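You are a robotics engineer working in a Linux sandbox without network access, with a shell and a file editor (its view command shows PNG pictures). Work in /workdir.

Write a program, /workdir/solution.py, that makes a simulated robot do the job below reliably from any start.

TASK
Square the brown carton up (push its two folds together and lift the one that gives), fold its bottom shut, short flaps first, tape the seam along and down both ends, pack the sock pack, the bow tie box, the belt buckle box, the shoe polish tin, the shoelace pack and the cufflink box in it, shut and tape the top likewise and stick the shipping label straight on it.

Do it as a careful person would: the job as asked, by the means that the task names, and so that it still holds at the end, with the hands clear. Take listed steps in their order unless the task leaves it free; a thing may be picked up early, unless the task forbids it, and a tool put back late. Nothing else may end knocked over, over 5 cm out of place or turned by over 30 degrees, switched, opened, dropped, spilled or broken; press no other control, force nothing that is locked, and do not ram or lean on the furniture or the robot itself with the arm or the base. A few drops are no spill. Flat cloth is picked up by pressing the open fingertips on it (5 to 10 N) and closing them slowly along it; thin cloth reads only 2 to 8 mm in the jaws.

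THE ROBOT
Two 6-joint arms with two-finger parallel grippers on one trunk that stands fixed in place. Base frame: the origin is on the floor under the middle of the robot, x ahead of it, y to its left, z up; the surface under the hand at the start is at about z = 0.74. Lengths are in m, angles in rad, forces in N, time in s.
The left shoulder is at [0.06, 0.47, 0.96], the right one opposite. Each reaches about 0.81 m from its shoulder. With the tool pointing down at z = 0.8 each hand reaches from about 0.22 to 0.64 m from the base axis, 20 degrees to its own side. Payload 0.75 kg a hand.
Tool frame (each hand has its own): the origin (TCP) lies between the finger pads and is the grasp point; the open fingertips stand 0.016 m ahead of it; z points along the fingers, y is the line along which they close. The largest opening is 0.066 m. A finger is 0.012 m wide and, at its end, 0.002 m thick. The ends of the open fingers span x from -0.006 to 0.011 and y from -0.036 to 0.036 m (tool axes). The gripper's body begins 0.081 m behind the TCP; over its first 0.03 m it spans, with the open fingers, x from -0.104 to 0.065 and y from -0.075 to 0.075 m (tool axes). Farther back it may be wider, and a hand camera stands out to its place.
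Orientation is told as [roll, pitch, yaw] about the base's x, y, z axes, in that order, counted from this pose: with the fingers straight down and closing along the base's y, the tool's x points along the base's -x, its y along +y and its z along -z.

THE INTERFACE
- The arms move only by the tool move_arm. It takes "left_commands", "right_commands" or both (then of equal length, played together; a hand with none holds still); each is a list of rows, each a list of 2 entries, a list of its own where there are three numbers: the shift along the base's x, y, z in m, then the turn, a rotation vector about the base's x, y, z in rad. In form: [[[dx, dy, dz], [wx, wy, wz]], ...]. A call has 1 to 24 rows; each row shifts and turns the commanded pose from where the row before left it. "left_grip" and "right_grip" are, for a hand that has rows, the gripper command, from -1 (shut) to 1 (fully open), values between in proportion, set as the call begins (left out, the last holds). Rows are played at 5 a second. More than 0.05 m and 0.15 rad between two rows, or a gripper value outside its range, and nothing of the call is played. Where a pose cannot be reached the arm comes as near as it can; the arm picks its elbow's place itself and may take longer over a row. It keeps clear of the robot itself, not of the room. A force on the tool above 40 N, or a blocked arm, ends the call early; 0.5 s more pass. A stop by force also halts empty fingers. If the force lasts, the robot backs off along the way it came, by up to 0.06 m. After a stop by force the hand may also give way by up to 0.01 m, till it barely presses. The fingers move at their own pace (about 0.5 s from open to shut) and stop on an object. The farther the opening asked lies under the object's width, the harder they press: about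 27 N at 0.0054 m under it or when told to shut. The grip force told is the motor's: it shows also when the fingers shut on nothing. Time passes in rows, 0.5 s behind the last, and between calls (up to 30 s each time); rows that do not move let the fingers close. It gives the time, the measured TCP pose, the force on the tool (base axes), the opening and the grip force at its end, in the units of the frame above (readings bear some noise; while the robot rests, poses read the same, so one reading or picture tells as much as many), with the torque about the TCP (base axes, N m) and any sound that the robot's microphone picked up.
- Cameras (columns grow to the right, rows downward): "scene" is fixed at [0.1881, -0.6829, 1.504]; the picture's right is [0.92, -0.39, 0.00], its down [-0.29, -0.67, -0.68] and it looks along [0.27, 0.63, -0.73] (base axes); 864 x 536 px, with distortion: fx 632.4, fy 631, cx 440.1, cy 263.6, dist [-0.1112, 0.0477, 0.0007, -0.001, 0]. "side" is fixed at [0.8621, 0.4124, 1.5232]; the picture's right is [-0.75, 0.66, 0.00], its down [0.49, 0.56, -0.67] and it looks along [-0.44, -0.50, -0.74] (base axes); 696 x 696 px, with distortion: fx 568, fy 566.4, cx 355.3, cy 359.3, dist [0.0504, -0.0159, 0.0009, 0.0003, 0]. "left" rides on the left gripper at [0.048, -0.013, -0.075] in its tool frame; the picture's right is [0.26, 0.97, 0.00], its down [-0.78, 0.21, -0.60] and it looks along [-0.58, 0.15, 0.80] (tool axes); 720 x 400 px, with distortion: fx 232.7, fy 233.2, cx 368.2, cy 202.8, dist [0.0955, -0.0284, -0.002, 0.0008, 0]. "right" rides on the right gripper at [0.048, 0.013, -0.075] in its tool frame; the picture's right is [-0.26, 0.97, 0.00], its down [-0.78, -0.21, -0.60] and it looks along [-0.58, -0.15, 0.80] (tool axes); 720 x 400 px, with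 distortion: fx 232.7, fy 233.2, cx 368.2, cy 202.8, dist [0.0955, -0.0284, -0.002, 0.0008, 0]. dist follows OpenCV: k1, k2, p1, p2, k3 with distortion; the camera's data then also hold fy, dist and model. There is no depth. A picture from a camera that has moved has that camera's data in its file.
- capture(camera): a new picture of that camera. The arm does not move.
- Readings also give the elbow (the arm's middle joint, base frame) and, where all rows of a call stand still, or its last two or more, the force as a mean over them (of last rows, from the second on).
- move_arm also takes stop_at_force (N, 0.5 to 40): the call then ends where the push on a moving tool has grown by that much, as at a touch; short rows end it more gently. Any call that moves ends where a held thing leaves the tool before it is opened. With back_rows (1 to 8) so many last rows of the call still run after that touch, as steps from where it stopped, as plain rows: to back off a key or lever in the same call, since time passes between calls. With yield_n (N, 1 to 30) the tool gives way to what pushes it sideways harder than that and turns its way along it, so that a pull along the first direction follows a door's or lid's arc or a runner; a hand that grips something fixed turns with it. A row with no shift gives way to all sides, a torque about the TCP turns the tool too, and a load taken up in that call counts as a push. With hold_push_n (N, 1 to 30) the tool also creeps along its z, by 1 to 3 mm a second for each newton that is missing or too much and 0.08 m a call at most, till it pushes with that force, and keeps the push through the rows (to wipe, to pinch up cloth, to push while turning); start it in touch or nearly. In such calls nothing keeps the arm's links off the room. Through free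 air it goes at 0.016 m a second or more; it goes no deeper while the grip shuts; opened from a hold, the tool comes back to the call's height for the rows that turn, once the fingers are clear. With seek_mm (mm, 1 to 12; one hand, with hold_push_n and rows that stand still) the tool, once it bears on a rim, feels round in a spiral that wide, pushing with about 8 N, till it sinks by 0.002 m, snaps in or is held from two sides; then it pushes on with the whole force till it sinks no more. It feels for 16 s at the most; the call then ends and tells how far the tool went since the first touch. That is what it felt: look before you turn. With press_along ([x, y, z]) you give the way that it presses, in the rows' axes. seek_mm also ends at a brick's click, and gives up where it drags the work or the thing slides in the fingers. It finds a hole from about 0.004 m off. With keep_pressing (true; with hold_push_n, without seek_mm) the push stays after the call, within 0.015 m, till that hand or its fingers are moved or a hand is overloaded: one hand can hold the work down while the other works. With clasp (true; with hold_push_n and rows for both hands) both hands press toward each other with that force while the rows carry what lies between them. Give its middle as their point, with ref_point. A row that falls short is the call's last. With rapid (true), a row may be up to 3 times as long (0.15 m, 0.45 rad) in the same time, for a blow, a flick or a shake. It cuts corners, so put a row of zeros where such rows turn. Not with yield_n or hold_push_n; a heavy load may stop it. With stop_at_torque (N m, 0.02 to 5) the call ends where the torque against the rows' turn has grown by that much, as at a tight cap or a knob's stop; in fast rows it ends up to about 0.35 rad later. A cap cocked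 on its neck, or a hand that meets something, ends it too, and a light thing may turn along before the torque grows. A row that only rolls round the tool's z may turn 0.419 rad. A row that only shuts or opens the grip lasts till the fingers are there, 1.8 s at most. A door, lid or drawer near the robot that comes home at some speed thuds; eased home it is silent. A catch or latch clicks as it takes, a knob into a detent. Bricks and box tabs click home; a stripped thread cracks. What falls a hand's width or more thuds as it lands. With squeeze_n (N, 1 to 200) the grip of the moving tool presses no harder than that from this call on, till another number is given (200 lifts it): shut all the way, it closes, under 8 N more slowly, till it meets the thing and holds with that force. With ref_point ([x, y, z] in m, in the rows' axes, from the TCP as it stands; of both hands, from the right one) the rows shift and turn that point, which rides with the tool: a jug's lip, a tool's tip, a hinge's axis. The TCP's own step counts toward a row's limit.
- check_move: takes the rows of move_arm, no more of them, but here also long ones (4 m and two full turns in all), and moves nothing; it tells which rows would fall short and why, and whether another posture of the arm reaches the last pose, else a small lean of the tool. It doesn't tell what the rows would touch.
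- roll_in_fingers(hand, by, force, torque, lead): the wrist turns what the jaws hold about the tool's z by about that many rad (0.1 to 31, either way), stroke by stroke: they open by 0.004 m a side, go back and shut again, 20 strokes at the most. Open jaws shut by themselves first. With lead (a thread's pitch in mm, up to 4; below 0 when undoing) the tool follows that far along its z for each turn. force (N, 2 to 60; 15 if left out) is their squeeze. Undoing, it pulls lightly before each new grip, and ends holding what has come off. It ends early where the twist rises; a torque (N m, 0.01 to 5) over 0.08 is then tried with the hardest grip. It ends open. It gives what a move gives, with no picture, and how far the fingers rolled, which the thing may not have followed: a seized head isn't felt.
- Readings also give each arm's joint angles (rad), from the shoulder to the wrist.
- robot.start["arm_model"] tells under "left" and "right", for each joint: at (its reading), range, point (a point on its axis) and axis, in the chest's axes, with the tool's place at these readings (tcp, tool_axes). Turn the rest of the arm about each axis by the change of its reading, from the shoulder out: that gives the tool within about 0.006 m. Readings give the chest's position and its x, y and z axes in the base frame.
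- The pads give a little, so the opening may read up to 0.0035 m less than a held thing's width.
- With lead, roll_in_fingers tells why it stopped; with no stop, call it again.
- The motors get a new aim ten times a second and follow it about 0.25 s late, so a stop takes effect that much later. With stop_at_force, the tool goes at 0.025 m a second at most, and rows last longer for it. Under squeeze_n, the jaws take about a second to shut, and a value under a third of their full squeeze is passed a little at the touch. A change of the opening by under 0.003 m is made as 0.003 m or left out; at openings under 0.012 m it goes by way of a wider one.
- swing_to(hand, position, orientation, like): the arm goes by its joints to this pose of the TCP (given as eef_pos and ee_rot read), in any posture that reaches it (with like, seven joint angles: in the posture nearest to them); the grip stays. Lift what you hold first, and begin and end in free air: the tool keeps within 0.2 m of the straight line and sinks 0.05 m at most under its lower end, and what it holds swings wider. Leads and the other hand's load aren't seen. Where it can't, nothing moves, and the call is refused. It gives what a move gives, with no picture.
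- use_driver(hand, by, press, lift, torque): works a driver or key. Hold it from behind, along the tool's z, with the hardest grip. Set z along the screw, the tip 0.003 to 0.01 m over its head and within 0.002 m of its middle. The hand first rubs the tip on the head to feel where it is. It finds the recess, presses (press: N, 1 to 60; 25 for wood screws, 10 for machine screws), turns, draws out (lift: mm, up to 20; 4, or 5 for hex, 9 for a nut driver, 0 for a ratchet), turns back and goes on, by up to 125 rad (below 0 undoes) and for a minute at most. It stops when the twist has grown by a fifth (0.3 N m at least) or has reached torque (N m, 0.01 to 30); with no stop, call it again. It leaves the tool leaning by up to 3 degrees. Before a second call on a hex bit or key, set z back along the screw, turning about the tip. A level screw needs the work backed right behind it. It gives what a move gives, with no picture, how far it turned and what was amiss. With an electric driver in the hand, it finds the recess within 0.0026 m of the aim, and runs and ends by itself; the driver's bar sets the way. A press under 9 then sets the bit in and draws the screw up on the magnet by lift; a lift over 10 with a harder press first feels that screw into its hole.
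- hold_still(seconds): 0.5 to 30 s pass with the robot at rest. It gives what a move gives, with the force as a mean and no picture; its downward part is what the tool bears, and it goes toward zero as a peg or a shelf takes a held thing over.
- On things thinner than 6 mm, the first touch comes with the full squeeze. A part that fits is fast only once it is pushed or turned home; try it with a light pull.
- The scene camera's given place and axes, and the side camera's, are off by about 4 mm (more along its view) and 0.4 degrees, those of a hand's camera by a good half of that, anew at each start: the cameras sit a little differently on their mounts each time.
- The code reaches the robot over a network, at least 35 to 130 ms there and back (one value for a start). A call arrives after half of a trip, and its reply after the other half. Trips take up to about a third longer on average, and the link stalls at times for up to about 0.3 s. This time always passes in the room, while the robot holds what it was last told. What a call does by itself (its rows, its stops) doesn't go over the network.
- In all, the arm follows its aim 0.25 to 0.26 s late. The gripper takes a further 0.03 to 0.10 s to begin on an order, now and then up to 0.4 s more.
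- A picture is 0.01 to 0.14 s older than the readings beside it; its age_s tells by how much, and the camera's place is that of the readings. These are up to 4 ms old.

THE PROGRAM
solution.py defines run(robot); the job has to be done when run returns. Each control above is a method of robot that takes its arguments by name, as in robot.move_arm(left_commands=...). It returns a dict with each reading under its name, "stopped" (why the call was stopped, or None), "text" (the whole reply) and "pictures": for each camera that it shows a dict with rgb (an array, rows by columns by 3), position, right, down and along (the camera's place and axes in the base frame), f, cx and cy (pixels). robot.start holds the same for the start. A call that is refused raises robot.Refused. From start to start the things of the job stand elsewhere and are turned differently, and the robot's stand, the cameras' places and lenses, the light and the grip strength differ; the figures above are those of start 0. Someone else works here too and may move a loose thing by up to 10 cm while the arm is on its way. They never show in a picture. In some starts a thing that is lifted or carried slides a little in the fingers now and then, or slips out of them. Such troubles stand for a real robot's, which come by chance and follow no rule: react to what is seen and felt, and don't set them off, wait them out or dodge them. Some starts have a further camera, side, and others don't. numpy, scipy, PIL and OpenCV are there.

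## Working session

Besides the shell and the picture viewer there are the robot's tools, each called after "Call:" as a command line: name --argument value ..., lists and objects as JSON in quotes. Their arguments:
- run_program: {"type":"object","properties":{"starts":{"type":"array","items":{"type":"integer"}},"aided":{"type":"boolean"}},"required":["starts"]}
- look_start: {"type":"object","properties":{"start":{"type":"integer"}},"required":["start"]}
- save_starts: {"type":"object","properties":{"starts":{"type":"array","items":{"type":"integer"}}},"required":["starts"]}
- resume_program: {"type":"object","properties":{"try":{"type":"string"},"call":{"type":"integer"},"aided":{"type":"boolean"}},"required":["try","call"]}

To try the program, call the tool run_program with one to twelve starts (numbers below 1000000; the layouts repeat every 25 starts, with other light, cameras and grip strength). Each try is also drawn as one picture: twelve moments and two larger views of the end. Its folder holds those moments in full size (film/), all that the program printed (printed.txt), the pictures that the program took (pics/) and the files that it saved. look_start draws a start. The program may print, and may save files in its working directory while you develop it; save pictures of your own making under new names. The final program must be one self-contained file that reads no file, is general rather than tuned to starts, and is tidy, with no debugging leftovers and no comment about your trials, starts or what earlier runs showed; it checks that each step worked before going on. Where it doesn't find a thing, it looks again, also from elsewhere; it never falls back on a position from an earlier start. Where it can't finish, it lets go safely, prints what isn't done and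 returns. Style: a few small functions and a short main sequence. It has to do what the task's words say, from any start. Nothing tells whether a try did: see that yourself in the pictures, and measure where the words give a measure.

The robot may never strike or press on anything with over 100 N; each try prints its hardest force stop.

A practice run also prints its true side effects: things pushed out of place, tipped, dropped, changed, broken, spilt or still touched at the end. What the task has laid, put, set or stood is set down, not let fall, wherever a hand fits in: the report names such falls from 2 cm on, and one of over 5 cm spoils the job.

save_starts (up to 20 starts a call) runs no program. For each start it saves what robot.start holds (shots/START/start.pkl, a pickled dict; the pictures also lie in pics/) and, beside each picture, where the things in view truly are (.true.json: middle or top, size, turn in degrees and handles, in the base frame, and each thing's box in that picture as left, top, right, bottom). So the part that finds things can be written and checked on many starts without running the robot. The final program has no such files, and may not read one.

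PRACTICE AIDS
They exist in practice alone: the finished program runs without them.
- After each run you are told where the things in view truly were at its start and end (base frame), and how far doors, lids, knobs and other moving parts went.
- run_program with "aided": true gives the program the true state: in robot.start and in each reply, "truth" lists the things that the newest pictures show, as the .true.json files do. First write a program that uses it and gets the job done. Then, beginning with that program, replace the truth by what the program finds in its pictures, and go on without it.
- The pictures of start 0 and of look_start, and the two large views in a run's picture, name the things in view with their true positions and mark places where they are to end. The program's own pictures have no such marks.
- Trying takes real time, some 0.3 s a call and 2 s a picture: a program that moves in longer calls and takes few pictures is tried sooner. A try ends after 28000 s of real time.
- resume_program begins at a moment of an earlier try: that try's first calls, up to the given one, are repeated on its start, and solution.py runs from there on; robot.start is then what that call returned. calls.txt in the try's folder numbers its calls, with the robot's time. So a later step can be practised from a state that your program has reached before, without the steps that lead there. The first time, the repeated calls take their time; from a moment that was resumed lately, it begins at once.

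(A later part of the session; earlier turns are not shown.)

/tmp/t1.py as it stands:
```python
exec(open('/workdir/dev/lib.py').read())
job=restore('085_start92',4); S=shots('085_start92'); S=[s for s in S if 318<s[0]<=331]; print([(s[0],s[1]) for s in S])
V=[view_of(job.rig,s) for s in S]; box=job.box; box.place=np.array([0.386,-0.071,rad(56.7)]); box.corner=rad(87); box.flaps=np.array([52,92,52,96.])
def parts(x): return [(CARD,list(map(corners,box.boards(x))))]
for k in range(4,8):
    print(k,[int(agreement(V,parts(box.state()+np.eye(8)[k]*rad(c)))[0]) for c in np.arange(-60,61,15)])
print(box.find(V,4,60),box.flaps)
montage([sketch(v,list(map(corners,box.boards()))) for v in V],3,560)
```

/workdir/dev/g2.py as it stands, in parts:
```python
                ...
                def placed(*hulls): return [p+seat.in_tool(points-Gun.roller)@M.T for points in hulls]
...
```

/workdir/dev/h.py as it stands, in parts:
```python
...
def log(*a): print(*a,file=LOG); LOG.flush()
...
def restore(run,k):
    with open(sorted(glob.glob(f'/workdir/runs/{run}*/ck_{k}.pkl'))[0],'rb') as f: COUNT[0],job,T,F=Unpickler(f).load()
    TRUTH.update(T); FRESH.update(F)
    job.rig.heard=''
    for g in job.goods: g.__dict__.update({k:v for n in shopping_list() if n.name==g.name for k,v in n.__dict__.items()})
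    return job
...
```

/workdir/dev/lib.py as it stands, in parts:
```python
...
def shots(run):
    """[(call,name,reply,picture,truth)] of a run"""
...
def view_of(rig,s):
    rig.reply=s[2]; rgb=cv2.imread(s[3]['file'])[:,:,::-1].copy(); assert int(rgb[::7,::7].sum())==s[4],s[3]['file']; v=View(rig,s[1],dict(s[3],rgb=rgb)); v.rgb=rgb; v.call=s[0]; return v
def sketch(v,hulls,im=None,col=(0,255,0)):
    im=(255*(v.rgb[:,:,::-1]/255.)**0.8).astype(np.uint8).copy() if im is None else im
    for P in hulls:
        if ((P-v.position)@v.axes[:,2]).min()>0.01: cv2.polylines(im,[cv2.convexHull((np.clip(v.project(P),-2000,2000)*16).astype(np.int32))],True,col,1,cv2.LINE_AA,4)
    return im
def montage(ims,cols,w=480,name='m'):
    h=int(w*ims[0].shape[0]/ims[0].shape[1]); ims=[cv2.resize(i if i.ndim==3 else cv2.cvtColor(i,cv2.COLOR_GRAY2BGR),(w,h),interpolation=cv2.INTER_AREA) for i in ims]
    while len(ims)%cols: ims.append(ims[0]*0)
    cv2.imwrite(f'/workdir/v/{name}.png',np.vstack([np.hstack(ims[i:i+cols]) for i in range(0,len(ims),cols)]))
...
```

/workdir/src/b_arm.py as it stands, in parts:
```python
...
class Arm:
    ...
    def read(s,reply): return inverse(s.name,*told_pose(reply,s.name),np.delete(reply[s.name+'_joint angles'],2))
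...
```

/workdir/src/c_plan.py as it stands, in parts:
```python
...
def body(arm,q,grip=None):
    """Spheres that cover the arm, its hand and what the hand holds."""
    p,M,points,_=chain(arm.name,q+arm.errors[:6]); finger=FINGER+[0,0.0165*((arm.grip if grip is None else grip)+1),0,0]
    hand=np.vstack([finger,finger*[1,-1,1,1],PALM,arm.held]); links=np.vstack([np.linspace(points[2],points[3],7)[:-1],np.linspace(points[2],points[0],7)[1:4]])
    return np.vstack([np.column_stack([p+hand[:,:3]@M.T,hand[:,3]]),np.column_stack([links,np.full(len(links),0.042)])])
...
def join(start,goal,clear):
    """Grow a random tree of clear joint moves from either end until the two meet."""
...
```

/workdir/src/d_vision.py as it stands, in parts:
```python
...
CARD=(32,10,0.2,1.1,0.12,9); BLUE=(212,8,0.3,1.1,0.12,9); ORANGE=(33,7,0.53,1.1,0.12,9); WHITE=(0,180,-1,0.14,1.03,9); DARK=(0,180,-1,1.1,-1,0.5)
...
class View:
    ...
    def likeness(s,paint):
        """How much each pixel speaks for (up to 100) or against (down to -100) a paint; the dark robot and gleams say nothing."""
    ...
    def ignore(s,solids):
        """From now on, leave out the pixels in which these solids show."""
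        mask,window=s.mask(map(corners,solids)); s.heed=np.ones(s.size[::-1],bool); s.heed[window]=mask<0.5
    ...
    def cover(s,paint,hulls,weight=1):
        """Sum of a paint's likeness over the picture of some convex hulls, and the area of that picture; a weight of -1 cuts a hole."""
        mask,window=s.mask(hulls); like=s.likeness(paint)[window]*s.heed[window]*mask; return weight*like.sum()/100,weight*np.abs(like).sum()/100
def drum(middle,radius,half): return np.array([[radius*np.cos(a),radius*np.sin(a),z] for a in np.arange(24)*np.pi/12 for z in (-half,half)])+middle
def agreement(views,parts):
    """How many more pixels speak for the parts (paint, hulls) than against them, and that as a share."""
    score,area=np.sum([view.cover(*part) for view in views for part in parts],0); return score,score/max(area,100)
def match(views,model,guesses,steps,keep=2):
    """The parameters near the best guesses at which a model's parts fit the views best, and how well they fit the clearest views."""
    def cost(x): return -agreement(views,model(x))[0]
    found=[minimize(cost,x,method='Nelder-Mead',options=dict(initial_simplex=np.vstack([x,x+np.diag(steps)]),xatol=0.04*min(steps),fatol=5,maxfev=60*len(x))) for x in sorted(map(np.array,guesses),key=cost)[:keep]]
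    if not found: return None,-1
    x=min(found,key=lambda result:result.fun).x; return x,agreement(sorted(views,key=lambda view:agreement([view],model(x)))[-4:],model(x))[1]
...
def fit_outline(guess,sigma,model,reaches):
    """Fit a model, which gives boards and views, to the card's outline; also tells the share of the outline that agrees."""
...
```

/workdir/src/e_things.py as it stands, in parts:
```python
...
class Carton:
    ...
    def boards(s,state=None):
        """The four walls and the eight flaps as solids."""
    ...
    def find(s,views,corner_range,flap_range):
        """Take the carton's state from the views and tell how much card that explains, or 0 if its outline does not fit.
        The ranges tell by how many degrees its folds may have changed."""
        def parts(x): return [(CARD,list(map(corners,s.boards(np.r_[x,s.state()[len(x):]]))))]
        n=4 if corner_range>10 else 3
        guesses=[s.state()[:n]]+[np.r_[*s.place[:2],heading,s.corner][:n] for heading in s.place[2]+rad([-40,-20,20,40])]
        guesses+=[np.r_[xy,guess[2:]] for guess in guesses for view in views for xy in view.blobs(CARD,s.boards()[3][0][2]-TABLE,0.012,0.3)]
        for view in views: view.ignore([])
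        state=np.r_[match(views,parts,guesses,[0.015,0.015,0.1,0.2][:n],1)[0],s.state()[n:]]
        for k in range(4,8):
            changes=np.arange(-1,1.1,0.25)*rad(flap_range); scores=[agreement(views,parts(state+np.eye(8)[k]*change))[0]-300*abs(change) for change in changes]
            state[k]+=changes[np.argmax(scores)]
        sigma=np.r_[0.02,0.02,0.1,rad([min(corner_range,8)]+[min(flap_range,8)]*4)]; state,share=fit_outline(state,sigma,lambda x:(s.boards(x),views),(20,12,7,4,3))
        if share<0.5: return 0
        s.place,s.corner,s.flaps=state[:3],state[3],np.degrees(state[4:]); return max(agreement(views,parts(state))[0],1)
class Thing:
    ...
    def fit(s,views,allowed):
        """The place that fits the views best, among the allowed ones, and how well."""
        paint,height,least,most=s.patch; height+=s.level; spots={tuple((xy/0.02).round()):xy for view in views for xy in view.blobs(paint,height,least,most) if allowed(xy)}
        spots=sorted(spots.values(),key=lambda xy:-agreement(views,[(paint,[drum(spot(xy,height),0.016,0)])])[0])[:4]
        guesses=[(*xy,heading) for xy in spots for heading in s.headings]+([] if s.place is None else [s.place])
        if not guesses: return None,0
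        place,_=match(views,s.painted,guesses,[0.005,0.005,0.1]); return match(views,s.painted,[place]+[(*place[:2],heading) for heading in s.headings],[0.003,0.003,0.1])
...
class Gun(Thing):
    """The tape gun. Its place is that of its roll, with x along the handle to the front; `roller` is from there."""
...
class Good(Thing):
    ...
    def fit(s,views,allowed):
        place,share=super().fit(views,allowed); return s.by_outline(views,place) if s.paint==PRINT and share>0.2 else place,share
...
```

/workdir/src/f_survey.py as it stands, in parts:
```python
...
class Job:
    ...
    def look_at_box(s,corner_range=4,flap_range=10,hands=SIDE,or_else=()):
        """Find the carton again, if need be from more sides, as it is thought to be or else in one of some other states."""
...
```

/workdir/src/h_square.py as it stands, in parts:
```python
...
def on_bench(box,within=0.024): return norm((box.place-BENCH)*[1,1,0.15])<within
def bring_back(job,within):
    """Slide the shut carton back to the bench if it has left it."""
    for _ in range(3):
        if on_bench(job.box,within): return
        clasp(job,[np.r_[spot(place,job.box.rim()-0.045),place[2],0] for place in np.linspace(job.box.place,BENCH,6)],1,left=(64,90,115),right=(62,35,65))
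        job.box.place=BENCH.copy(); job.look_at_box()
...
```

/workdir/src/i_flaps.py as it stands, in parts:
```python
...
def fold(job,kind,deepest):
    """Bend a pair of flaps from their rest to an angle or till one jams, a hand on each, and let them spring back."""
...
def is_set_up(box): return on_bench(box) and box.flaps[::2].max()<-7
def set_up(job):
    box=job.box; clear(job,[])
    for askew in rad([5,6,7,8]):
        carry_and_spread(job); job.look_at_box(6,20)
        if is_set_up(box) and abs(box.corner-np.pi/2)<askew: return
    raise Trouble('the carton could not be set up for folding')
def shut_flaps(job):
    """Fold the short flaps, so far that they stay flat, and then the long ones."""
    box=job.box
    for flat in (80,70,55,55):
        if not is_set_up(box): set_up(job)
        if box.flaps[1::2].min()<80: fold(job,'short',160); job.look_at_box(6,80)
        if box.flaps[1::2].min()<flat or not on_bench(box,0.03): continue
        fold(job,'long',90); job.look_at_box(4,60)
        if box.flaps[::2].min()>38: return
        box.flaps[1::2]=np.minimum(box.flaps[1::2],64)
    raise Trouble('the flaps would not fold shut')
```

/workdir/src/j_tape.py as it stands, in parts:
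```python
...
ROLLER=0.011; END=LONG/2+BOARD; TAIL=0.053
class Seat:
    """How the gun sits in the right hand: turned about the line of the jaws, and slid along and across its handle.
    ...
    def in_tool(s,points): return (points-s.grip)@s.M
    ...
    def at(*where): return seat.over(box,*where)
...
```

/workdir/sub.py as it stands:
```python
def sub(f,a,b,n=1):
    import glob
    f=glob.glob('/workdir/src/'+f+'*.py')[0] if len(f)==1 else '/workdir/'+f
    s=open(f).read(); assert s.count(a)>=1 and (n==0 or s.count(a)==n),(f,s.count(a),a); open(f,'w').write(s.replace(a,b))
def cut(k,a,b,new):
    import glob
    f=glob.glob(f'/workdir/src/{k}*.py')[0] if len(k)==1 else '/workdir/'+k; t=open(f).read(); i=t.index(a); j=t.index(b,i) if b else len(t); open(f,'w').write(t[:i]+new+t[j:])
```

View /workdir/v/m.png

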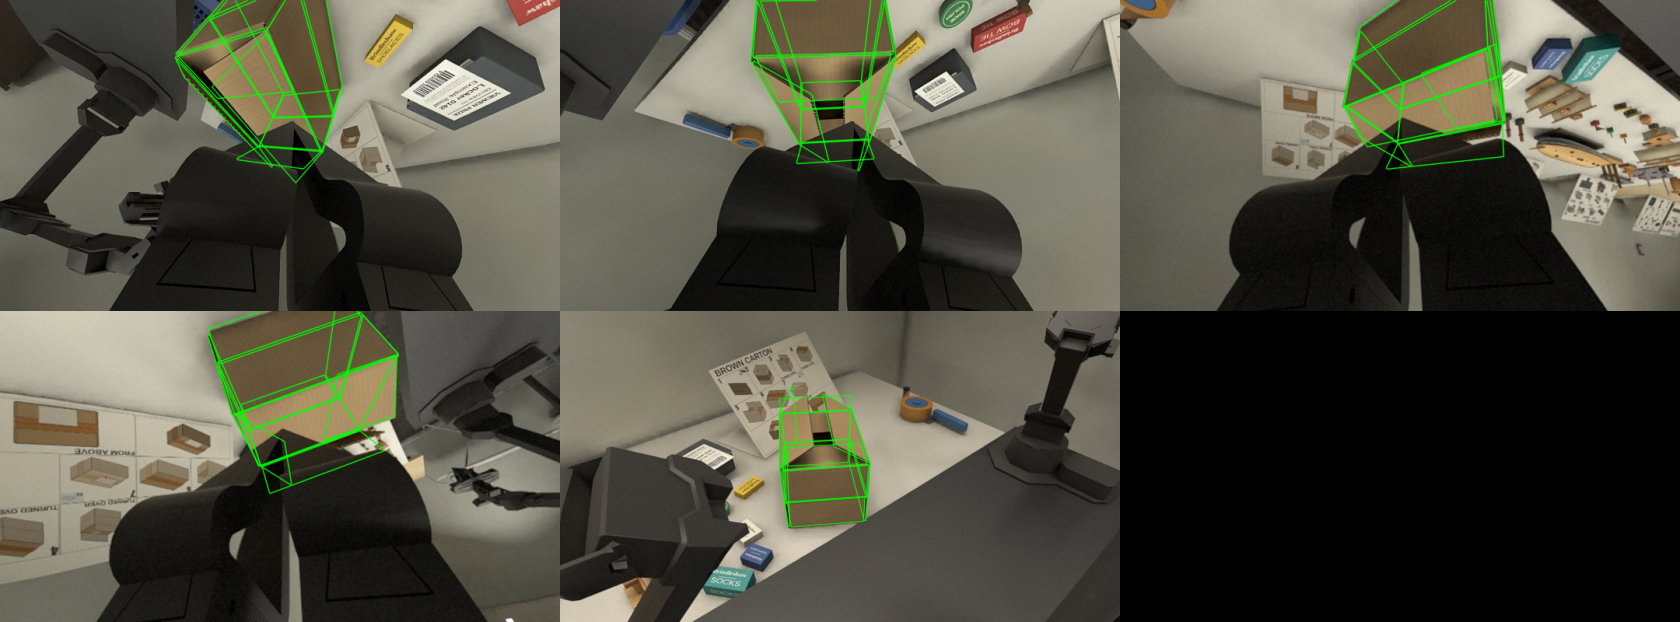

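```bash
cd /workdir && cat > /tmp/e.py <<'E'
exec(open('/workdir/sub.py').read())
sub('e','''        state=np.r_[match(views,parts,guesses,[0.015,0.015,0.1,0.2][:n],1)[0],s.state()[n:]]
''','''        kept=np.r_[match(views,parts,guesses,[0.015,0.015,0.1,0.2][:n],1)[0],s.state()[n:]]; state=kept.copy()
''')
sub('e','''state,share=fit_outline(state,sigma,lambda x:(s.boards(x),views),(20,12,7,4,3))
''','''fits=[fit_outline(x,sigma,lambda x:(s.boards(x),views),(20,12,7,4,3)) for x in np.unique([kept,state],axis=0)]
        state,share=max(fits,key=lambda fit:fit[1])
''')
sub('i','''        if not is_set_up(box): set_up(job)
        if box.flaps[1::2].min()<80: fold(job,'short',160); job.look_at_box(6,80)
        if box.flaps[1::2].min()<flat or not on_bench(box,0.03): continue
''','''        if box.flaps[::2].max()<38:
            if not is_set_up(box): set_up(job)
            if box.flaps[1::2].min()<80: fold(job,'short',160); job.look_at_box(6,80)
            if box.flaps[1::2].min()<flat or not on_bench(box,0.03): continue
        else: bring_back(job,0.03)
''')
E
python3 /tmp/e.py; python3 /tmp/t1.py | tail -1; cat src/h_square.py; grep '^##' runs/085_start93/log.txt | cut -c1-200 | sed -n '/STEP 5/,$p' | head -40
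```

```text
146641.61 [53.331 92.    51.575 96.323]
SECTION='Squaring the carton and turning it'
NOTE='Where both hands can work on the upright carton, where it is stood up, and where it is laid down.'
BENCH=np.array([0.385,-0.07,rad(55)]); STOOD=np.array([0.385,-0.15,rad(5)]); LYING=np.array([0.43,-0.08,rad(10)])
def wedge_pose(place,y=0.208,z=-0.001):
    """The shut left hand's pose with its tips at the flat carton's left fold."""
    K=rz(place[2]); M=K@rx(rad(-27))@DOWN; return spot(place)+K@[0,y,z]-M@[0.002,0,0.016],M
def right_fold(angle): return np.array([0,-0.035-SHORT*np.cos(rad(angle)),SHORT*np.sin(rad(angle))])
def crook_pose(place,angle,back=0,lift=0):
    """The open right hand's pose with its outer fingertip at the right fold, when the walls have opened by some degrees."""
    K=rz(place[2]); M=K@rx(rad(np.interp(angle,[100,135],[8,18])))@DOWN
    return spot(place,lift+0.001-0.004*min(angle/60,1))+K@(right_fold(angle)-Y*back)-M@[0.002,-0.033,0.016],M
def opened(box,corner=np.pi/2):
    """The lying carton as it is when its walls have turned to another angle."""
    return Carton(box.place+rz(box.place[2])@Y*SHORT/2*(np.cos(box.corner)-np.cos(corner)),corner=corner)
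def stand_way(box,spin,turn):
    """The right hand's way on to the upper flap of the lying carton, and with it to where it is stood up, turning it that far on the way."""
    half=SHORT/2+BOARD; hinge=np.array([-TALL/2,-np.cos(box.corner)*SHORT/2,half-BOARD/2]); way=[]
    for part in np.linspace(0,1,19):
        tilt=part*turn; place=box.place+(STOOD-box.place)*min(1,2*part); K=rz(place[2])@ry(tilt); F=K@ry(rad(20)*np.sin(tilt)**2*min(1,9*(1-part)))
        middle=spot(place,half*np.cos(tilt)+(box.rim()-TALL/2)*np.sin(tilt)+0.008*turn*min(10*part,10*(1-part),1)); way.append((middle+K@hinge+F@[-0.05,-0.01,0],F@ry(rad(10)*max(1-2*tilt,0))@tool(rz(spin)@X,-Z)))
    return [back_off(way[0],0.065)]+way+[back_off(way[-1],0.065)]*(not turn)
def plan_stand(arm,box,margin,turn=np.pi/2):
    """Such a way that leaves the wrist and the forearm some margin, its first joints and the carton at its end, or None."""
    def fits(path): return np.abs(path[:,4]).min()>0.1+12*margin and np.abs(path[:,[3,5]]).max()<3.02-12*margin and min(own_room(body(arm,q,0)) for q in path[:12])>margin
    for spin in rad([20,12,4,-4,28,-12,-20]):
        way=stand_way(box,spin,turn)
        with contextlib.suppress(Unreachable): return way,posture(arm,way,fits),Carton(STOOD,turn>0,box.sealed,box.corner)
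def can_square(job,place,margin):
    """Whether both hands can work at the folds of the flat carton at a place, and its walls have room to be overbent."""
    fixed=job.around(job.box,*job.goods); left,right=job.rig.left,job.rig.right
    poses=[(left,wedge_pose(place,0.217,0.006),0.556),(right,crook_pose(place,0,0.012,0.008),0.565),(right,crook_pose(place,135),0.565)]
    if place[0]<0.35+margin or any(norm(p-M[:,2]*WRIST-shoulder(arm.name))>far-margin for arm,(p,M),far in poses): return False
    if footing(area(place,[-0.14,-0.195],[0.14,0.275]),fixed)<margin or any(room_for(arm,pose,stack(fixed),SIDE[arm.name])<margin/2-0.002 for arm,pose,_ in poses): return False
    return any(plan_stand(right,opened(Carton(place,corner=FLAT)),0.005+0.5*margin,turn) for turn in (np.pi/2,0))
def squaring_place(job,place):
    """The flat carton's place if it can be squared there, or else the nearest one where it can."""
    if can_square(job,place,0): return place
    shifts=np.mgrid[-0.2:0.11:0.01,-0.1:0.25:0.01,-0.6:0.61:0.05].reshape(3,-1).T
    for shift in shifts[np.argsort(norm(shifts*[1,1,0.15]))]:
        if can_square(job,place+shift,0.012): return place+shift
    raise Trouble('there is no room to square the carton')
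def make_room(job):
    """Put the goods out of the way and draw the flat carton to where it can be squared."""
    box=job.box; here=opened(box,0).place; goal=squaring_place(job,here); zone=[area(place,[-0.145,-0.205],[0.145,0.215]) for place in np.linspace(here,goal,4)]
    zone+=[area(goal,[-0.145,0],[0.145,0.25]),area(goal,[-0.04,0],[0.04,0.285])]
    clear(job,zone+[area(STOOD,[-0.11,-0.14],[0.11,0.14])])
    for _ in range(8):
        here=opened(box,0).place; pulls=[[spot(place,0.011)+rz(place[2])@Y*0.135*end for place in (here,goal)] for end in (1,-1)]
        start,end=max(pulls,key=lambda pull:norm(pull[1]-pull[0])+5*(pull[1]-pull[0])@(pull[0]-spot(here,0.011))*(norm(pull[1]-pull[0])>0.012))
        if norm(end-start)<0.02 and can_square(job,here,0): return
        if not slide(job.rig,job.rig.right,start,end,job.around(box)): break
        box.place[:2]+=(end-start)[:2]/2; job.look_at_box(0.1+20*(box.corner>rad(5)),0.1,['right'])
    raise Trouble('the flat carton could not be drawn into reach')
def bring_to_folds(job,place,angle,poke_height):
    rig=job.rig; left,right=rig.left,rig.right; near={'left':wedge_pose(place,0.217,0.006),'right':crook_pose(place,angle,0.012,poke_height+0.001)}
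    travel(rig,left,[raised(left,near['left'],0.08),near['left']],job.around(),-1)
    travel(rig,right,[raised(right,near['right'],0.06),near['right']]+[crook_pose(place,each) for each in np.linspace(angle,135,10)],job.around(),1)
    if job.box_moved(): return False
    rig.go(**near); rig.settle(left,right,within=0.001); rig.go(0.005,left=wedge_pose(place),right=crook_pose(place,angle,0,poke_height-0.001)); left.way[:]=0
    return True
def lift_fold(rig,place,steps,lift=0):
    """Follow the right fold through some angles, pushing it at the left one; returns how far apart the fingertips have come."""
    left,right=rig.left,rig.right
    for force,angle in steps:
        right.push=force*rz(place[2])@unit(0.205*Y-right_fold(angle)); left.push=-0.9*right.push*[1,1,0]-4*Z
        if not rig.go(0.01,left=[wedge_pose(place)]*3,right=crook_pose(place,angle,0,lift)): return np.inf
    (p,M),(p_right,M_right)=rig.at(left),rig.at(right); return norm(p+M@TIP-p_right-M_right@[0.002,-0.033,0.016])
def gives(rig,place,poke_height):
    """Push the two folds together ever harder and lift the right one; tells whether the walls part, or else lowers it again."""
    flat=lift_fold(rig,place,[(8,1)],poke_height-0.005)
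    if 0.404<flat<np.inf and lift_fold(rig,place,[(10,5),(14,9),(17,13),(20,17),(17,22)],poke_height-0.004)<flat-0.004: return True
    lift_fold(rig,place,[(8,12),(4,3)],poke_height-0.005); return False
def push_open(job,poke_height):
    """Open the walls, follow the right fold up and over, and bend the walls so far that they spring back square."""
    rig=job.rig; left,right=rig.left,rig.right; place=opened(job.box,0).place; K=rz(place[2]); start=np.degrees(job.box.corner)*(job.box.corner>rad(15))
    def arc(*angles): return [crook_pose(place,angle) for angle in angles]
    if not bring_to_folds(job,place,start,poke_height): return
    if (start or gives(rig,place,poke_height)) and lift_fold(rig,place,[step for step in ((10,35),(6,50),(4,65),(3,74)) if step[1]>start])<np.inf:
        right.push=K@[0,6,-11]; rig.go(0.01,right=arc(*[max(start,77)]*3)); left.relax()
        rig.go(left=[up(wedge_pose(place),0.002),wedge_pose(place,0.255,0.1),raised(left,wedge_pose(place,0.33,0.17),0)]); job.park(left)
        for push,angles in (([0,3,-12],(84,90)),([0,2,-5],(100,110,115)),([0,2,-5],(125,135))): right.push=K@push; rig.go(0.01,right=arc(*angles))
        rig.wait(20); rig.go(0.01,right=arc(130,120,110,100,90)); job.box=opened(job.box)
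    left.relax(); right.relax(); p,M=right.pose(); rig.go(0.01,right=[(p,M),(p+K@[0,-0.04,0.05],M)]); lift_off(rig,left)
def square(job):
    for poke_height in (0.01,0.012,0.009,0.014,0.011,0.008,0.013):
        if job.box.corner<rad(30): make_room(job)
        push_open(job,poke_height); job.look_at_box(90,1,or_else=[opened(job.box,corner) for corner in (FLAT,0.8)])
        if job.box.corner>rad(80): return
    raise Trouble('the carton would not open')
def swing_up(job):
    """Pinch the upper flap of the lying carton and swing it upright, or failing that draw it to where that can be done."""
    rig=job.rig; right=rig.right; lying=job.box
    plan=plan_stand(right,lying,0.012) or plan_stand(right,lying,0.004) or plan_stand(right,lying,0.008,0) or plan_stand(right,lying,0,0)
    if not plan: raise Unreachable('the lying carton is out of reach')
    way,q,then=plan; travel(rig,right,q,job.around(),0); job.check_box(); rig.go(right=way[1]); rig.settle(right)
    if rig.grip(right,-1)>0.0008: rig.go(right=way[2:20]); rig.settle(right,within=0.003); job.box=then
    rig.grip(right,0); rig.steer(right=[raised(right,back_off(right.pose(),far),0) for far in (0.04,0.07)]); job.look_at_box(8,20,or_else=[lying]*(job.box is then))
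def stand_up(job):
    for _ in range(5):
        if not job.box.upright: swing_up(job)
    if not job.box.upright: raise Trouble('the carton could not be stood up')
def clasp_step(hand,slants,state,gap=0,force=0):
    """Pose, push and normal of a shut hand whose tip presses on an end wall; its slant is lean, dip and roll in degrees.
    The state is the point midway between the two tips, the carton's heading and how far the hands have rolled with it."""
    K=rz(state[3]); normal=-SIDE[hand]*K@Y; lean,dip,roll=rad(slants[hand]); z=-normal*np.cos(lean)+np.sin(lean)*K@ry(dip+state[4])@X
    return poke(state[:3]+normal*(LONG/2+BOARD+gap),normal,tool(z,np.cross(normal,z))@rz(roll)),-normal*force,normal
def clasp(job,way,least,**slants):
    """Take the carton through some states between fingertips on its end walls, if at least so many hands can follow."""
    rig=job.rig; steps=[(way[0],0,3)]+[(state,0,6) for state in way]; starts={}
    for hand,arm in rig.arms.items():
        with contextlib.suppress(Unreachable): starts[hand]=posture(arm,[clasp_step(hand,slants,*step)[0] for step in [(way[0],0.035),*steps]])
    if len(starts)<least: raise Unreachable("the carton's end walls are out of reach")
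    for hand,q in starts.items(): travel(rig,rig.arms[hand],q,job.around(),-1)
    job.check_box(); rig.steer(**{hand:[clasp_step(hand,slants,way[0],gap)[0] for gap in (0.02,0.008,0.004)] for hand in starts})
    rig.servo(**{hand:[clasp_step(hand,slants,*step)[:2+(hand=='right')] for step in steps] for hand in starts})
    rig.left.relax(); rig.right.relax(); rig.go(0.01,**{hand:clasp_step(hand,slants,way[-1],0.035)[0] for hand in starts})
def on_bench(box,within=0.024): return norm((box.place-BENCH)*[1,1,0.15])<within
def bring_back(job,within):
    """Slide the shut carton back to the bench if it has left it."""
    for _ in range(3):
        if on_bench(job.box,within): return
        clasp(job,[np.r_[spot(place,job.box.rim()-0.045),place[2],0] for place in np.linspace(job.box.place,BENCH,6)],1,left=(64,90,115),right=(62,35,65))
        job.box.place=BENCH.copy(); job.look_at_box()
def swing_down(job):
    """Lift the carton near one long wall, so that it swings on to the other, and set it down."""
    box=job.box; start=np.r_[box.at(np.array([-0.048,0,-0.06]))[0],box.place[2],0]; lifted=start+[0,0,0.05,0,0.25]
    arc=[np.r_[spot(LYING,0.188*np.cos(angle))+rz(LYING[2])@X*(0.188*np.sin(angle)-0.13),LYING[2],0.8] for angle in rad([19,26,33,40,45])]
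    clasp(job,[*np.linspace(start,lifted,4),*np.linspace(lifted,arc[0]+[-0.02,0,0.022,0,0],7)[1:],*arc],2,left=(54,65,115),right=(45,35,65))
    job.box=Carton(LYING,sealed=True); job.look_at_box(1,20,or_else=[box])
def lay_down(job):
    for _ in range(3):
        if job.box.upright: bring_back(job,0.035); swing_down(job)
    if job.box.upright: raise Trouble('the carton could not be turned over')
## STEP 5 tape the bottom at call 333 666s
## 342 hold_down True 0s
## 345 box 123494 U 0.64 1s [ 0.387 -0.073] 60.3 c89 [90 93 90 93] ERR [ 3 -5  0] 1.3 | ([0.34, -0.143, 0.879], -31.0, 90) wall 90 bot 91 98 91 96 top 2 1 -0 .
## 345 moved False
## 350 tape gun True 0.72 0.4s [ 0.553 -0.508  6.142] ERR [-4 -6] 1
## TROUBLE 350 Unreachable('the right hand cannot reach [ 0.47 -0.52  0.8 ]') do>tape>take_gun>go>track>follow>solve
## 370 box 144439 U 0.79 2s [ 0.389 -0.073] 59.1 c89 [54 82 54 83] ERR [ 2 -5  0] 0.1 | ([0.341, -0.141, 0.879], -31.0, 90) wall 90 bot 54 98 54 96 top 2 1 0 -0
## 378 hold_down True 0s
## 381 box 122614 U 0.67 1s [ 0.387 -0.073] 60.2 c89 [90 82 90 83] ERR [ 2 -5  0] 1.2 | ([0.34, -0.143, 0.879], -31.0, 90) wall 90 bot 91 98 91 96 top 2 1 0 .
## 381 moved False
## 385 tape gun True 0.69 0.5s [ 0.553 -0.509  6.142] ERR [-4 -6] 1
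## TROUBLE 394 Trouble('the tape gun has slipped from the hand') do>tape>lay_tape>g>measure_seat
## 407 tape gun True 0.71 0.4s [ 0.551 -0.495  0.007] ERR [-4 -6] 1
## 423 box 143782 U 0.80 2s [ 0.389 -0.071] 60.0 c88 [54 81 54 82] ERR [ 2 -4  0] -0.0 | ([0.341, -0.14, 0.879], -30.0, 90) wall 89 bot 54 98 54 96 top 1 1 0 -0
## 431 hold_down True 0s
## 434 box 120476 U 0.63 1s [ 0.386 -0.075] 61.0 c88 [90 81 90 82] ERR [ 2 -5  0] 1.0 | ([0.339, -0.144, 0.879], -30.0, 90) wall 89 bot 90 98 90 96 top 1 1 0 .
## 434 moved False
## 438 tape gun True 0.68 0.4s [ 0.55  -0.495  0.006] ERR [-5 -6] 1
## TROUBLE 447 Trouble('the tape gun has slipped from the hand') do>tape>lay_tape>g>measure_seat
## 460 tape gun True 0.72 0.4s [ 0.552 -0.496  0.002] ERR [-3 -6] 1
## 476 box 144476 U 0.80 2s [ 0.39  -0.071] 60.8 c87 [54 73 54 81] ERR [ 2 -4  0] -0.2 | ([0.342, -0.14, 0.879], -29.0, 90) wall 88 bot 54 98 54 96 top 1 1 -0 -0
## 484 hold_down True 0s
## 487 box 121227 U 0.64 1s [ 0.388 -0.073] 61.5 c87 [90 73 90 81] ERR [ 2 -5  0] 0.5 | ([0.341, -0.142, 0.879], -29.0, 90) wall 88 bot 90 98 90 96 top 1 1 -0 .
## 487 moved False
## 491 tape gun True 0.69 0.4s [ 0.551 -0.497  0.   ] ERR [-4 -7] 1
## FAILED 5 tape the bottom Trouble('the tape gun has slipped from the hand') 
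## TROUBLE 503 Trouble('the tape gun has slipped from the hand') run>do>tape>lay_tape>g>measure_seat
## 516 tape gun True 0.70 0.4s [ 0.553 -0.496  0.004] ERR [-4 -6] 1
```

```bash
cd /workdir && sed -n '/^## 345 moved/,/^## TROUBLE 350/p;/^## 385 tape/,/^## TROUBLE 394/p' runs/085_start93/log.txt | cut -c1-200; cat > /tmp/t2.py <<'E'
exec(open('/workdir/dev/lib.py').read())
job=restore('085_start93',5); S=shots('085_start93'); S=[s for s in S if 392<s[0]<=394]; print([(s[0],s[1]) for s in S])
rig=job.rig; views=[view_of(job.rig,s) for s in S]; p,M=rig.at(rig.right)
web=np.vstack([drum(Gun.roller,ROLLER+0.001,0.024),drum([0.04,-0.035,0.029],0.001,0.024)])
def model(slip):
    seat=Seat(rig.right,slip); placed=[p+seat.in_tool(points-Gun.roller)@M.T for points in (Gun.handle,Gun.roll,web)]; return [(BLUE,placed[:1]),(CARD,placed[1:])]
slip,share=match(views,model,[(turn,0,0.004) for turn in np.arange(-0.2,0.6,0.1)],[0.05,0.003,0.003]); print(slip,share,[[v.cover(*pt) for pt in model(slip)] for v in views])
montage([sketch(v,[h for _,hs in model(slip) for h in hs]) for v in views]+[np.uint8(v.likeness(CARD).astype(int)+100) for v in views],2,700)
E
python3 /tmp/t2.py
```

```text
## 345 moved False
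346 m r at [ 0.138 -0.763  1.036] err [0 1 2] rot [-14  -5  -6] push [0. 0. 0.] w 0.0532 q [-1.3  -0.61  2.36 -0.01  0.69  0.01] F [3.1, -2.0, 1.1]
347 m r at [ 0.42  -0.675  0.899] err [ -47 -156   73] rot [ 228 -276 -809] push [0. 0. 0.] w 0.0532 q [-0.29  0.1   2.46 -2.26  0.58 -0.14] F [2.0, -1.8, 2.6]
348 m r at [ 0.465 -0.521  0.826] err [-2 -1  0] rot [-2  9  4] push [0. 0. 0.] w 0.0532 q [-0.03  0.29  2.48 -2.87  0.55 -0.15] F [2.0, -0.5, 3.5]
349 capture right
350 capture scene
## 350 tape gun True 0.72 0.4s [ 0.553 -0.508  6.142] ERR [-4 -6] 1
## TROUBLE 350 Unreachable('the right hand cannot reach [ 0.47 -0.52  0.8 ]') do>tape>take_gun>go>track>follow>solve
## 385 tape gun True 0.69 0.5s [ 0.553 -0.509  6.142] ERR [-4 -6] 1
386 m r at [ 0.465 -0.523  0.768] err [ 0 -1  2] rot [1 4 0] push [0. 0. 0.] w 0.0532 q [-0.15  0.43  2.34  2.8   0.27  0.18] F [-7.8, 0.2, 3.8]
387 m r at [ 0.466 -0.523  0.767] err [ 1 -1  1] rot [3 2 0] push [0. 0. 0.] w 0.0532 q [-0.15  0.44  2.33  2.8   0.28  0.18] F [-6.2, -0.2, 5.2]
388 m r at [ 0.467 -0.523  0.767] err [ 2 -1  1] rot [ 3 -3  0] push [0. 0. 0.] w 0.0218 q [-0.15  0.44  2.33  2.81  0.28  0.18] F [-4.8, 0.3, 4.6]
389 m r at [ 0.463 -0.525  0.847] err [-2 -4  1] rot [-11   7 -15] push [0. 0. 0.] w 0.0218 q [-0.17  0.25  2.53  2.92  0.63  0.06] F [8.0, -1.1, -11.4]
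390 m r at [ 0.337 -0.716  1.144] err [-3  1  0] rot [ 6  1 -8] push [0. 0. 0.] w 0.0218 q [-0.76 -0.41  2.61  3.01  0.93 -0.59] F [6.2, -6.3, -3.7]
391 m r at [ 0.568 -0.194  1.153] err [ -6 -14   7] rot [ 93  60 -36] push [0. 0. 0.] w 0.0218 q [ 0.29  0.36  1.07  0.8   1.1  -0.76] F [-16.3, -4.2, -10.5]
392 m r at [ 0.57  -0.18   1.148] err [-3  0  3] rot [11  2  4] push [0. 0. 0.] w 0.0218 q [ 0.34  0.4   1.    0.7   1.11 -0.77] F [-16.3, -4.7, -12.2]
393 capture scene
394 capture left
## TROUBLE 394 Trouble('the tape gun has slipped from the hand') do>tape>lay_tape>g>measure_seat
[(393, 'scene'), (394, 'left')]
[0.02  0.001 0.003] 0.24760439 [[(np.float32(142.29138), np.float32(529.2686)), (np.float32(-1747.1737), np.float32(3728.261))], [(np.float32(119.77922), np.float32(1122.1865)), (np.float32(3774.684), np.float32(3867.2163))]]
```

View /workdir/v/m.png

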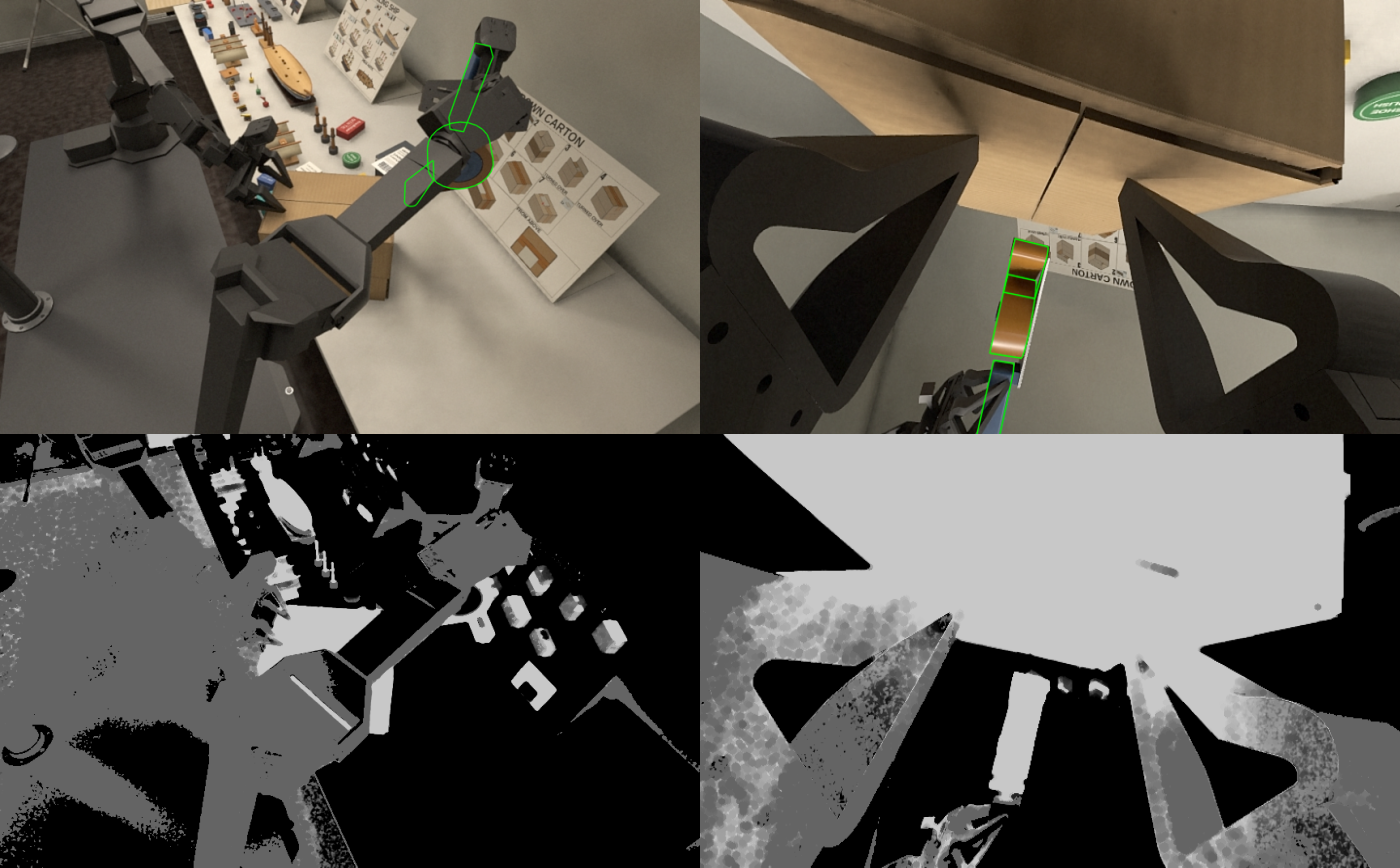

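```bash
cd /workdir && grep -n "seat" dev/h2.py | cut -c1-400; cat > /tmp/t2.py <<'E'
exec(open('/workdir/dev/lib.py').read())
import re
web=np.vstack([drum(Gun.roller,ROLLER+0.001,0.024),drum([0.04,-0.035,0.029],0.001,0.024)])
for d in sorted(glob.glob('/workdir/runs/08[35]_*')):
    run=d.split('/')[-1]; L=open(d+'/log.txt').read()
    calls=[(int(m[1]),m[2]) for m in re.finditer(r'## (\d+) seat (.*)',L)]+[(int(m[1]),'slipped') for m in re.finditer(r'## TROUBLE (\d+) .*has slipped',L)][:1]
    if not calls: continue
    try: job=restore(run,5)
    except Exception: continue
    SS=shots(run); rig=job.rig
    for c,txt in calls[:2]:
        S=[s for s in SS if c-2<s[0]<=c]
        if len(S)!=2: continue
        views=[view_of(rig,s) for s in S]; p,M=rig.at(rig.right)
        def model(slip):
            seat=Seat(rig.right,slip); placed=[p+seat.in_tool(points-Gun.roller)@M.T for points in (Gun.handle,Gun.roll,web)]; return [(BLUE,placed[:1]),(CARD,placed[1:])]
        out=[]
        def go(vs):
            slip,share=match(vs,model,[(turn,0,0.004) for turn in np.arange(-0.2,0.6,0.1)],[0.05,0.003,0.003]); r=Seat(rig.right,slip).in_tool(np.zeros(3)); out.append(f'{slip[0]:5.2f} {slip[1]*1000:3.0f} {slip[2]*1000:3.0f} r[{r[0]*1000:4.0f} {r[2]*1000:4.0f}] {share:.2f} L{agreement(vs[-1:],model(slip))[1]:.2f}')
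        go(views); go(views[1:]); views[0].ignore([(b[:3],np.eye(3),b[[3,3,3]]*0.8) for b in body(rig.right,rig.right.read(rig.reply))[-9:]]); go(views)
        print(run[9:],c,' | '.join(out),txt[-45:])
E
python3 /tmp/t2.py
```

```text
11:watch('measure_seat',lambda out,t,*a:log('##',COUNT[0],'seat',out.slip,f'{SHARE[0]:.2f}'))
51 308  0.10  -1   3 r[ 139  128] 0.36 L0.71 |  0.09   5   4 r[ 135  123] 0.75 L0.75 |  0.10  -1   3 r[ 139  128] 0.36 L0.71 [ 0.097 -0.001  0.003] 0.36
51 799  0.18   3   4 r[ 125  137] 0.57 L0.89 |  0.18   5   4 r[ 123  135] 0.91 L0.91 |  0.18   3   4 r[ 125  137] 0.57 L0.89 [0.183 0.003 0.004] 0.57
53 349  0.08   0   1 r[ 142  123] 0.41 L0.78 |  0.07   1   2 r[ 142  123] 0.78 L0.78 |  0.08   0   1 r[ 142  123] 0.41 L0.78 [0.077 0.    0.001] 0.41
54 441  0.34  -1   6 r[ 102  159] 0.55 L0.63 |  0.34  -1   6 r[ 102  159] 0.63 L0.63 |  0.34  -1   6 r[ 102  159] 0.54 L0.63 [ 0.34  -0.001  0.006] 0.55
54 890  0.28  -1  -1 r[ 118  148] 0.61 L0.72 |  0.28  -1  -1 r[ 118  148] 0.72 L0.72 |  0.28  -1  -1 r[ 118  148] 0.60 L0.72 [ 0.278 -0.001 -0.002] 0.61
55 416  0.04   0   3 r[ 145  119] 0.48 L0.78 |  0.04   3   3 r[ 143  117] 0.80 L0.80 |  0.04   0   3 r[ 145  119] 0.48 L0.78 [0.042 0.    0.003] 0.48
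55 554  0.03   0   4 r[ 146  118] 0.48 L0.79 |  0.02   3   4 r[ 144  116] 0.80 L0.80 |  0.03   0   4 r[ 146  118] 0.48 L0.79 [0.025 0.    0.004] 0.48
56 529  0.12  -0   5 r[ 134  133] 0.52 L0.71 |  0.13   3   5 r[ 131  131] 0.73 L0.73 |  0.12  -0   5 r[ 134  133] 0.52 L0.71 [ 0.126 -0.     0.005] 0.51
56 671  0.01   3   4 r[ 147  113] 0.53 L0.75 |  0.01   6   4 r[ 144  111] 0.77 L0.77 |  0.01   3   4 r[ 147  113] 0.53 L0.75 [0.006 0.003 0.004] 0.52
57 347  0.27  -7   4 r[ 119  155] 0.60 L0.64 |  0.26  -5   5 r[ 118  153] 0.65 L0.65 |  0.27  -6   3 r[ 118  154] 0.61 L0.64 [ 0.266 -0.007  0.004] 0.60
57 482  0.27  -0   2 r[ 115  149] 0.57 L0.61 |  0.26   1   4 r[ 115  147] 0.62 L0.62 |  0.27   1   3 r[ 115  148] 0.58 L0.61 [ 0.27  -0.     0.002] 0.56
63 396  0.27  -2  -0 r[ 119  149] 0.50 L0.59 |  0.27  -2  -1 r[ 119  148] 0.59 L0.59 |  0.27  -2  -0 r[ 119  149] 0.50 L0.59 [ 0.266 -0.002  0.   ] 0.49
63 499  0.26  -2  -0 r[ 120  148] 0.53 L0.62 |  0.26  -3  -1 r[ 121  148] 0.63 L0.63 |  0.26  -2  -0 r[ 120  148] 0.53 L0.62 [ 0.261 -0.002 -0.001] 0.53
83 367  0.25  -4   1 r[ 121  149] 0.45 L0.64 |  0.25  -1   2 r[ 119  147] 0.66 L0.66 |  0.25  -4   1 r[ 121  149] 0.48 L0.64 [ 0.253 -0.004  0.001] 0.45
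83 852  0.24  -0   1 r[ 120  145] 0.51 L0.71 |  0.25   0   1 r[ 119  145] 0.71 L0.71 |  0.25  -1   1 r[ 120  145] 0.49 L0.71 [ 0.245 -0.     0.001] 0.51
85 380  0.32  -3   7 r[ 106  159] 0.50 L0.58 |  0.32  -2   8 r[ 105  158] 0.58 L0.58 |  0.32  -2   7 r[ 105  158] 0.53 L0.58 [ 0.317 -0.003  0.007] 0.50
85 850  0.33  -4   5 r[ 105  161] 0.63 L0.69 |  0.33  -3   6 r[ 105  160] 0.69 L0.69 |  0.33  -4   6 r[ 105  161] 0.64 L0.69 [ 0.334 -0.004  0.005] 0.63
89 355  0.07   1   5 r[ 140  124] 0.50 L0.78 |  0.07   2   5 r[ 140  123] 0.78 L0.78 |  0.07   1   5 r[ 140  124] 0.50 L0.78 [0.067 0.001 0.005] 0.50
89 822  0.15   0   2 r[ 133  133] 0.61 L0.88 |  0.14   2   3 r[ 132  132] 0.89 L0.89 |  0.15   0   2 r[ 133  133] 0.61 L0.88 [0.145 0.    0.002] 0.61
90 335  0.08   5   1 r[ 137  121] 0.44 L0.76 |  0.08   5   2 r[ 137  120] 0.77 L0.77 |  0.08   6   1 r[ 137  120] 0.74 L0.77 [0.084 0.005 0.001] 0.44
90 859  0.01   5   2 r[ 145  110] 0.41 L0.84 |  0.01   6   2 r[ 145  110] 0.84 L0.84 |  0.01   6   2 r[ 145  111] 0.78 L0.84 [0.01  0.005 0.002] 0.41
91 453  0.14  -4   3 r[ 135  137] 0.69 L0.63 |  0.13   1   6 r[ 132  133] 0.69 L0.69 |  0.14  -4   3 r[ 135  137] 0.69 L0.63 [ 0.145 -0.004  0.003] 0.69
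91 922 -0.01  -1   4 r[ 151  114] 0.79 L0.80 | -0.01   3   5 r[ 148  112] 0.82 L0.82 | -0.01  -1   4 r[ 151  114] 0.79 L0.80 [-0.006 -0.001  0.004] 0.79
93 394  0.02   1   3 r[ 147  116] 0.25 L0.78 |  0.02   2   4 r[ 146  115] 0.79 L0.79 |  0.02   1   4 r[ 147  116] 0.75 L0.78 slipped
95 481  0.26   0  -1 r[ 119  145] 0.43 L0.60 |  0.25   1   0 r[ 118  144] 0.61 L0.61 |  0.26   0  -1 r[ 119  145] 0.43 L0.60 [ 0.259  0.    -0.001] 0.43
95 595  0.28  -0   0 r[ 116  148] 0.47 L0.64 |  0.27   2   2 r[ 115  147] 0.65 L0.65 |  0.28  -0   0 r[ 116  148] 0.47 L0.64 [ 0.275 -0.     0.   ] 0.47
96 380  0.29  -1   0 r[ 114  150] 0.52 L0.62 |  0.27   1   3 r[ 114  149] 0.63 L0.63 |  0.29  -1   0 r[ 114  150] 0.52 L0.62 [ 0.287 -0.001  0.   ] 0.52
96 846  0.29  -1  -1 r[ 115  150] 0.65 L0.86 |  0.29   0  -0 r[ 114  149] 0.87 L0.87 |  0.29  -1  -1 r[ 115  150] 0.65 L0.86 [ 0.288 -0.001 -0.001] 0.65
97 365  0.13   2   8 r[ 129  133] 0.50 L0.76 |  0.12   5   8 r[ 128  131] 0.77 L0.77 |  0.13   2   8 r[ 130  133] 0.51 L0.76 [0.128 0.002 0.008] 0.50
97 850  0.11   2   5 r[ 134  129] 0.55 L0.81 |  0.10   4   6 r[ 133  127] 0.82 L0.82 |  0.11   1   5 r[ 134  130] 0.65 L0.80 [0.108 0.002 0.005] 0.55
98 372  0.25  -2   1 r[ 121  147] 0.46 L0.62 |  0.24   0   4 r[ 118  146] 0.65 L0.65 |  0.25  -2   1 r[ 121  147] 0.46 L0.62 [ 0.247 -0.002  0.001] 0.46
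98 525  0.00   0   3 r[ 150  114] 0.58 L0.80 | -0.00   4   4 r[ 146  112] 0.82 L0.82 |  0.00   0   3 r[ 150  114] 0.58 L0.80 [0.004 0.    0.003] 0.58
99 367  0.24   0   0 r[ 121  144] 0.42 L0.64 |  0.23   2   1 r[ 120  142] 0.65 L0.65 |  0.24   0   0 r[ 121  144] 0.42 L0.64 [0.24 0.   0.  ] 0.42
99 481  0.23  -1  -1 r[ 124  142] 0.42 L0.66 |  0.22   1  -0 r[ 123  140] 0.67 L0.67 |  0.23  -1  -1 r[ 125  142] 0.42 L0.66 [ 0.227 -0.001 -0.001] 0.42
```

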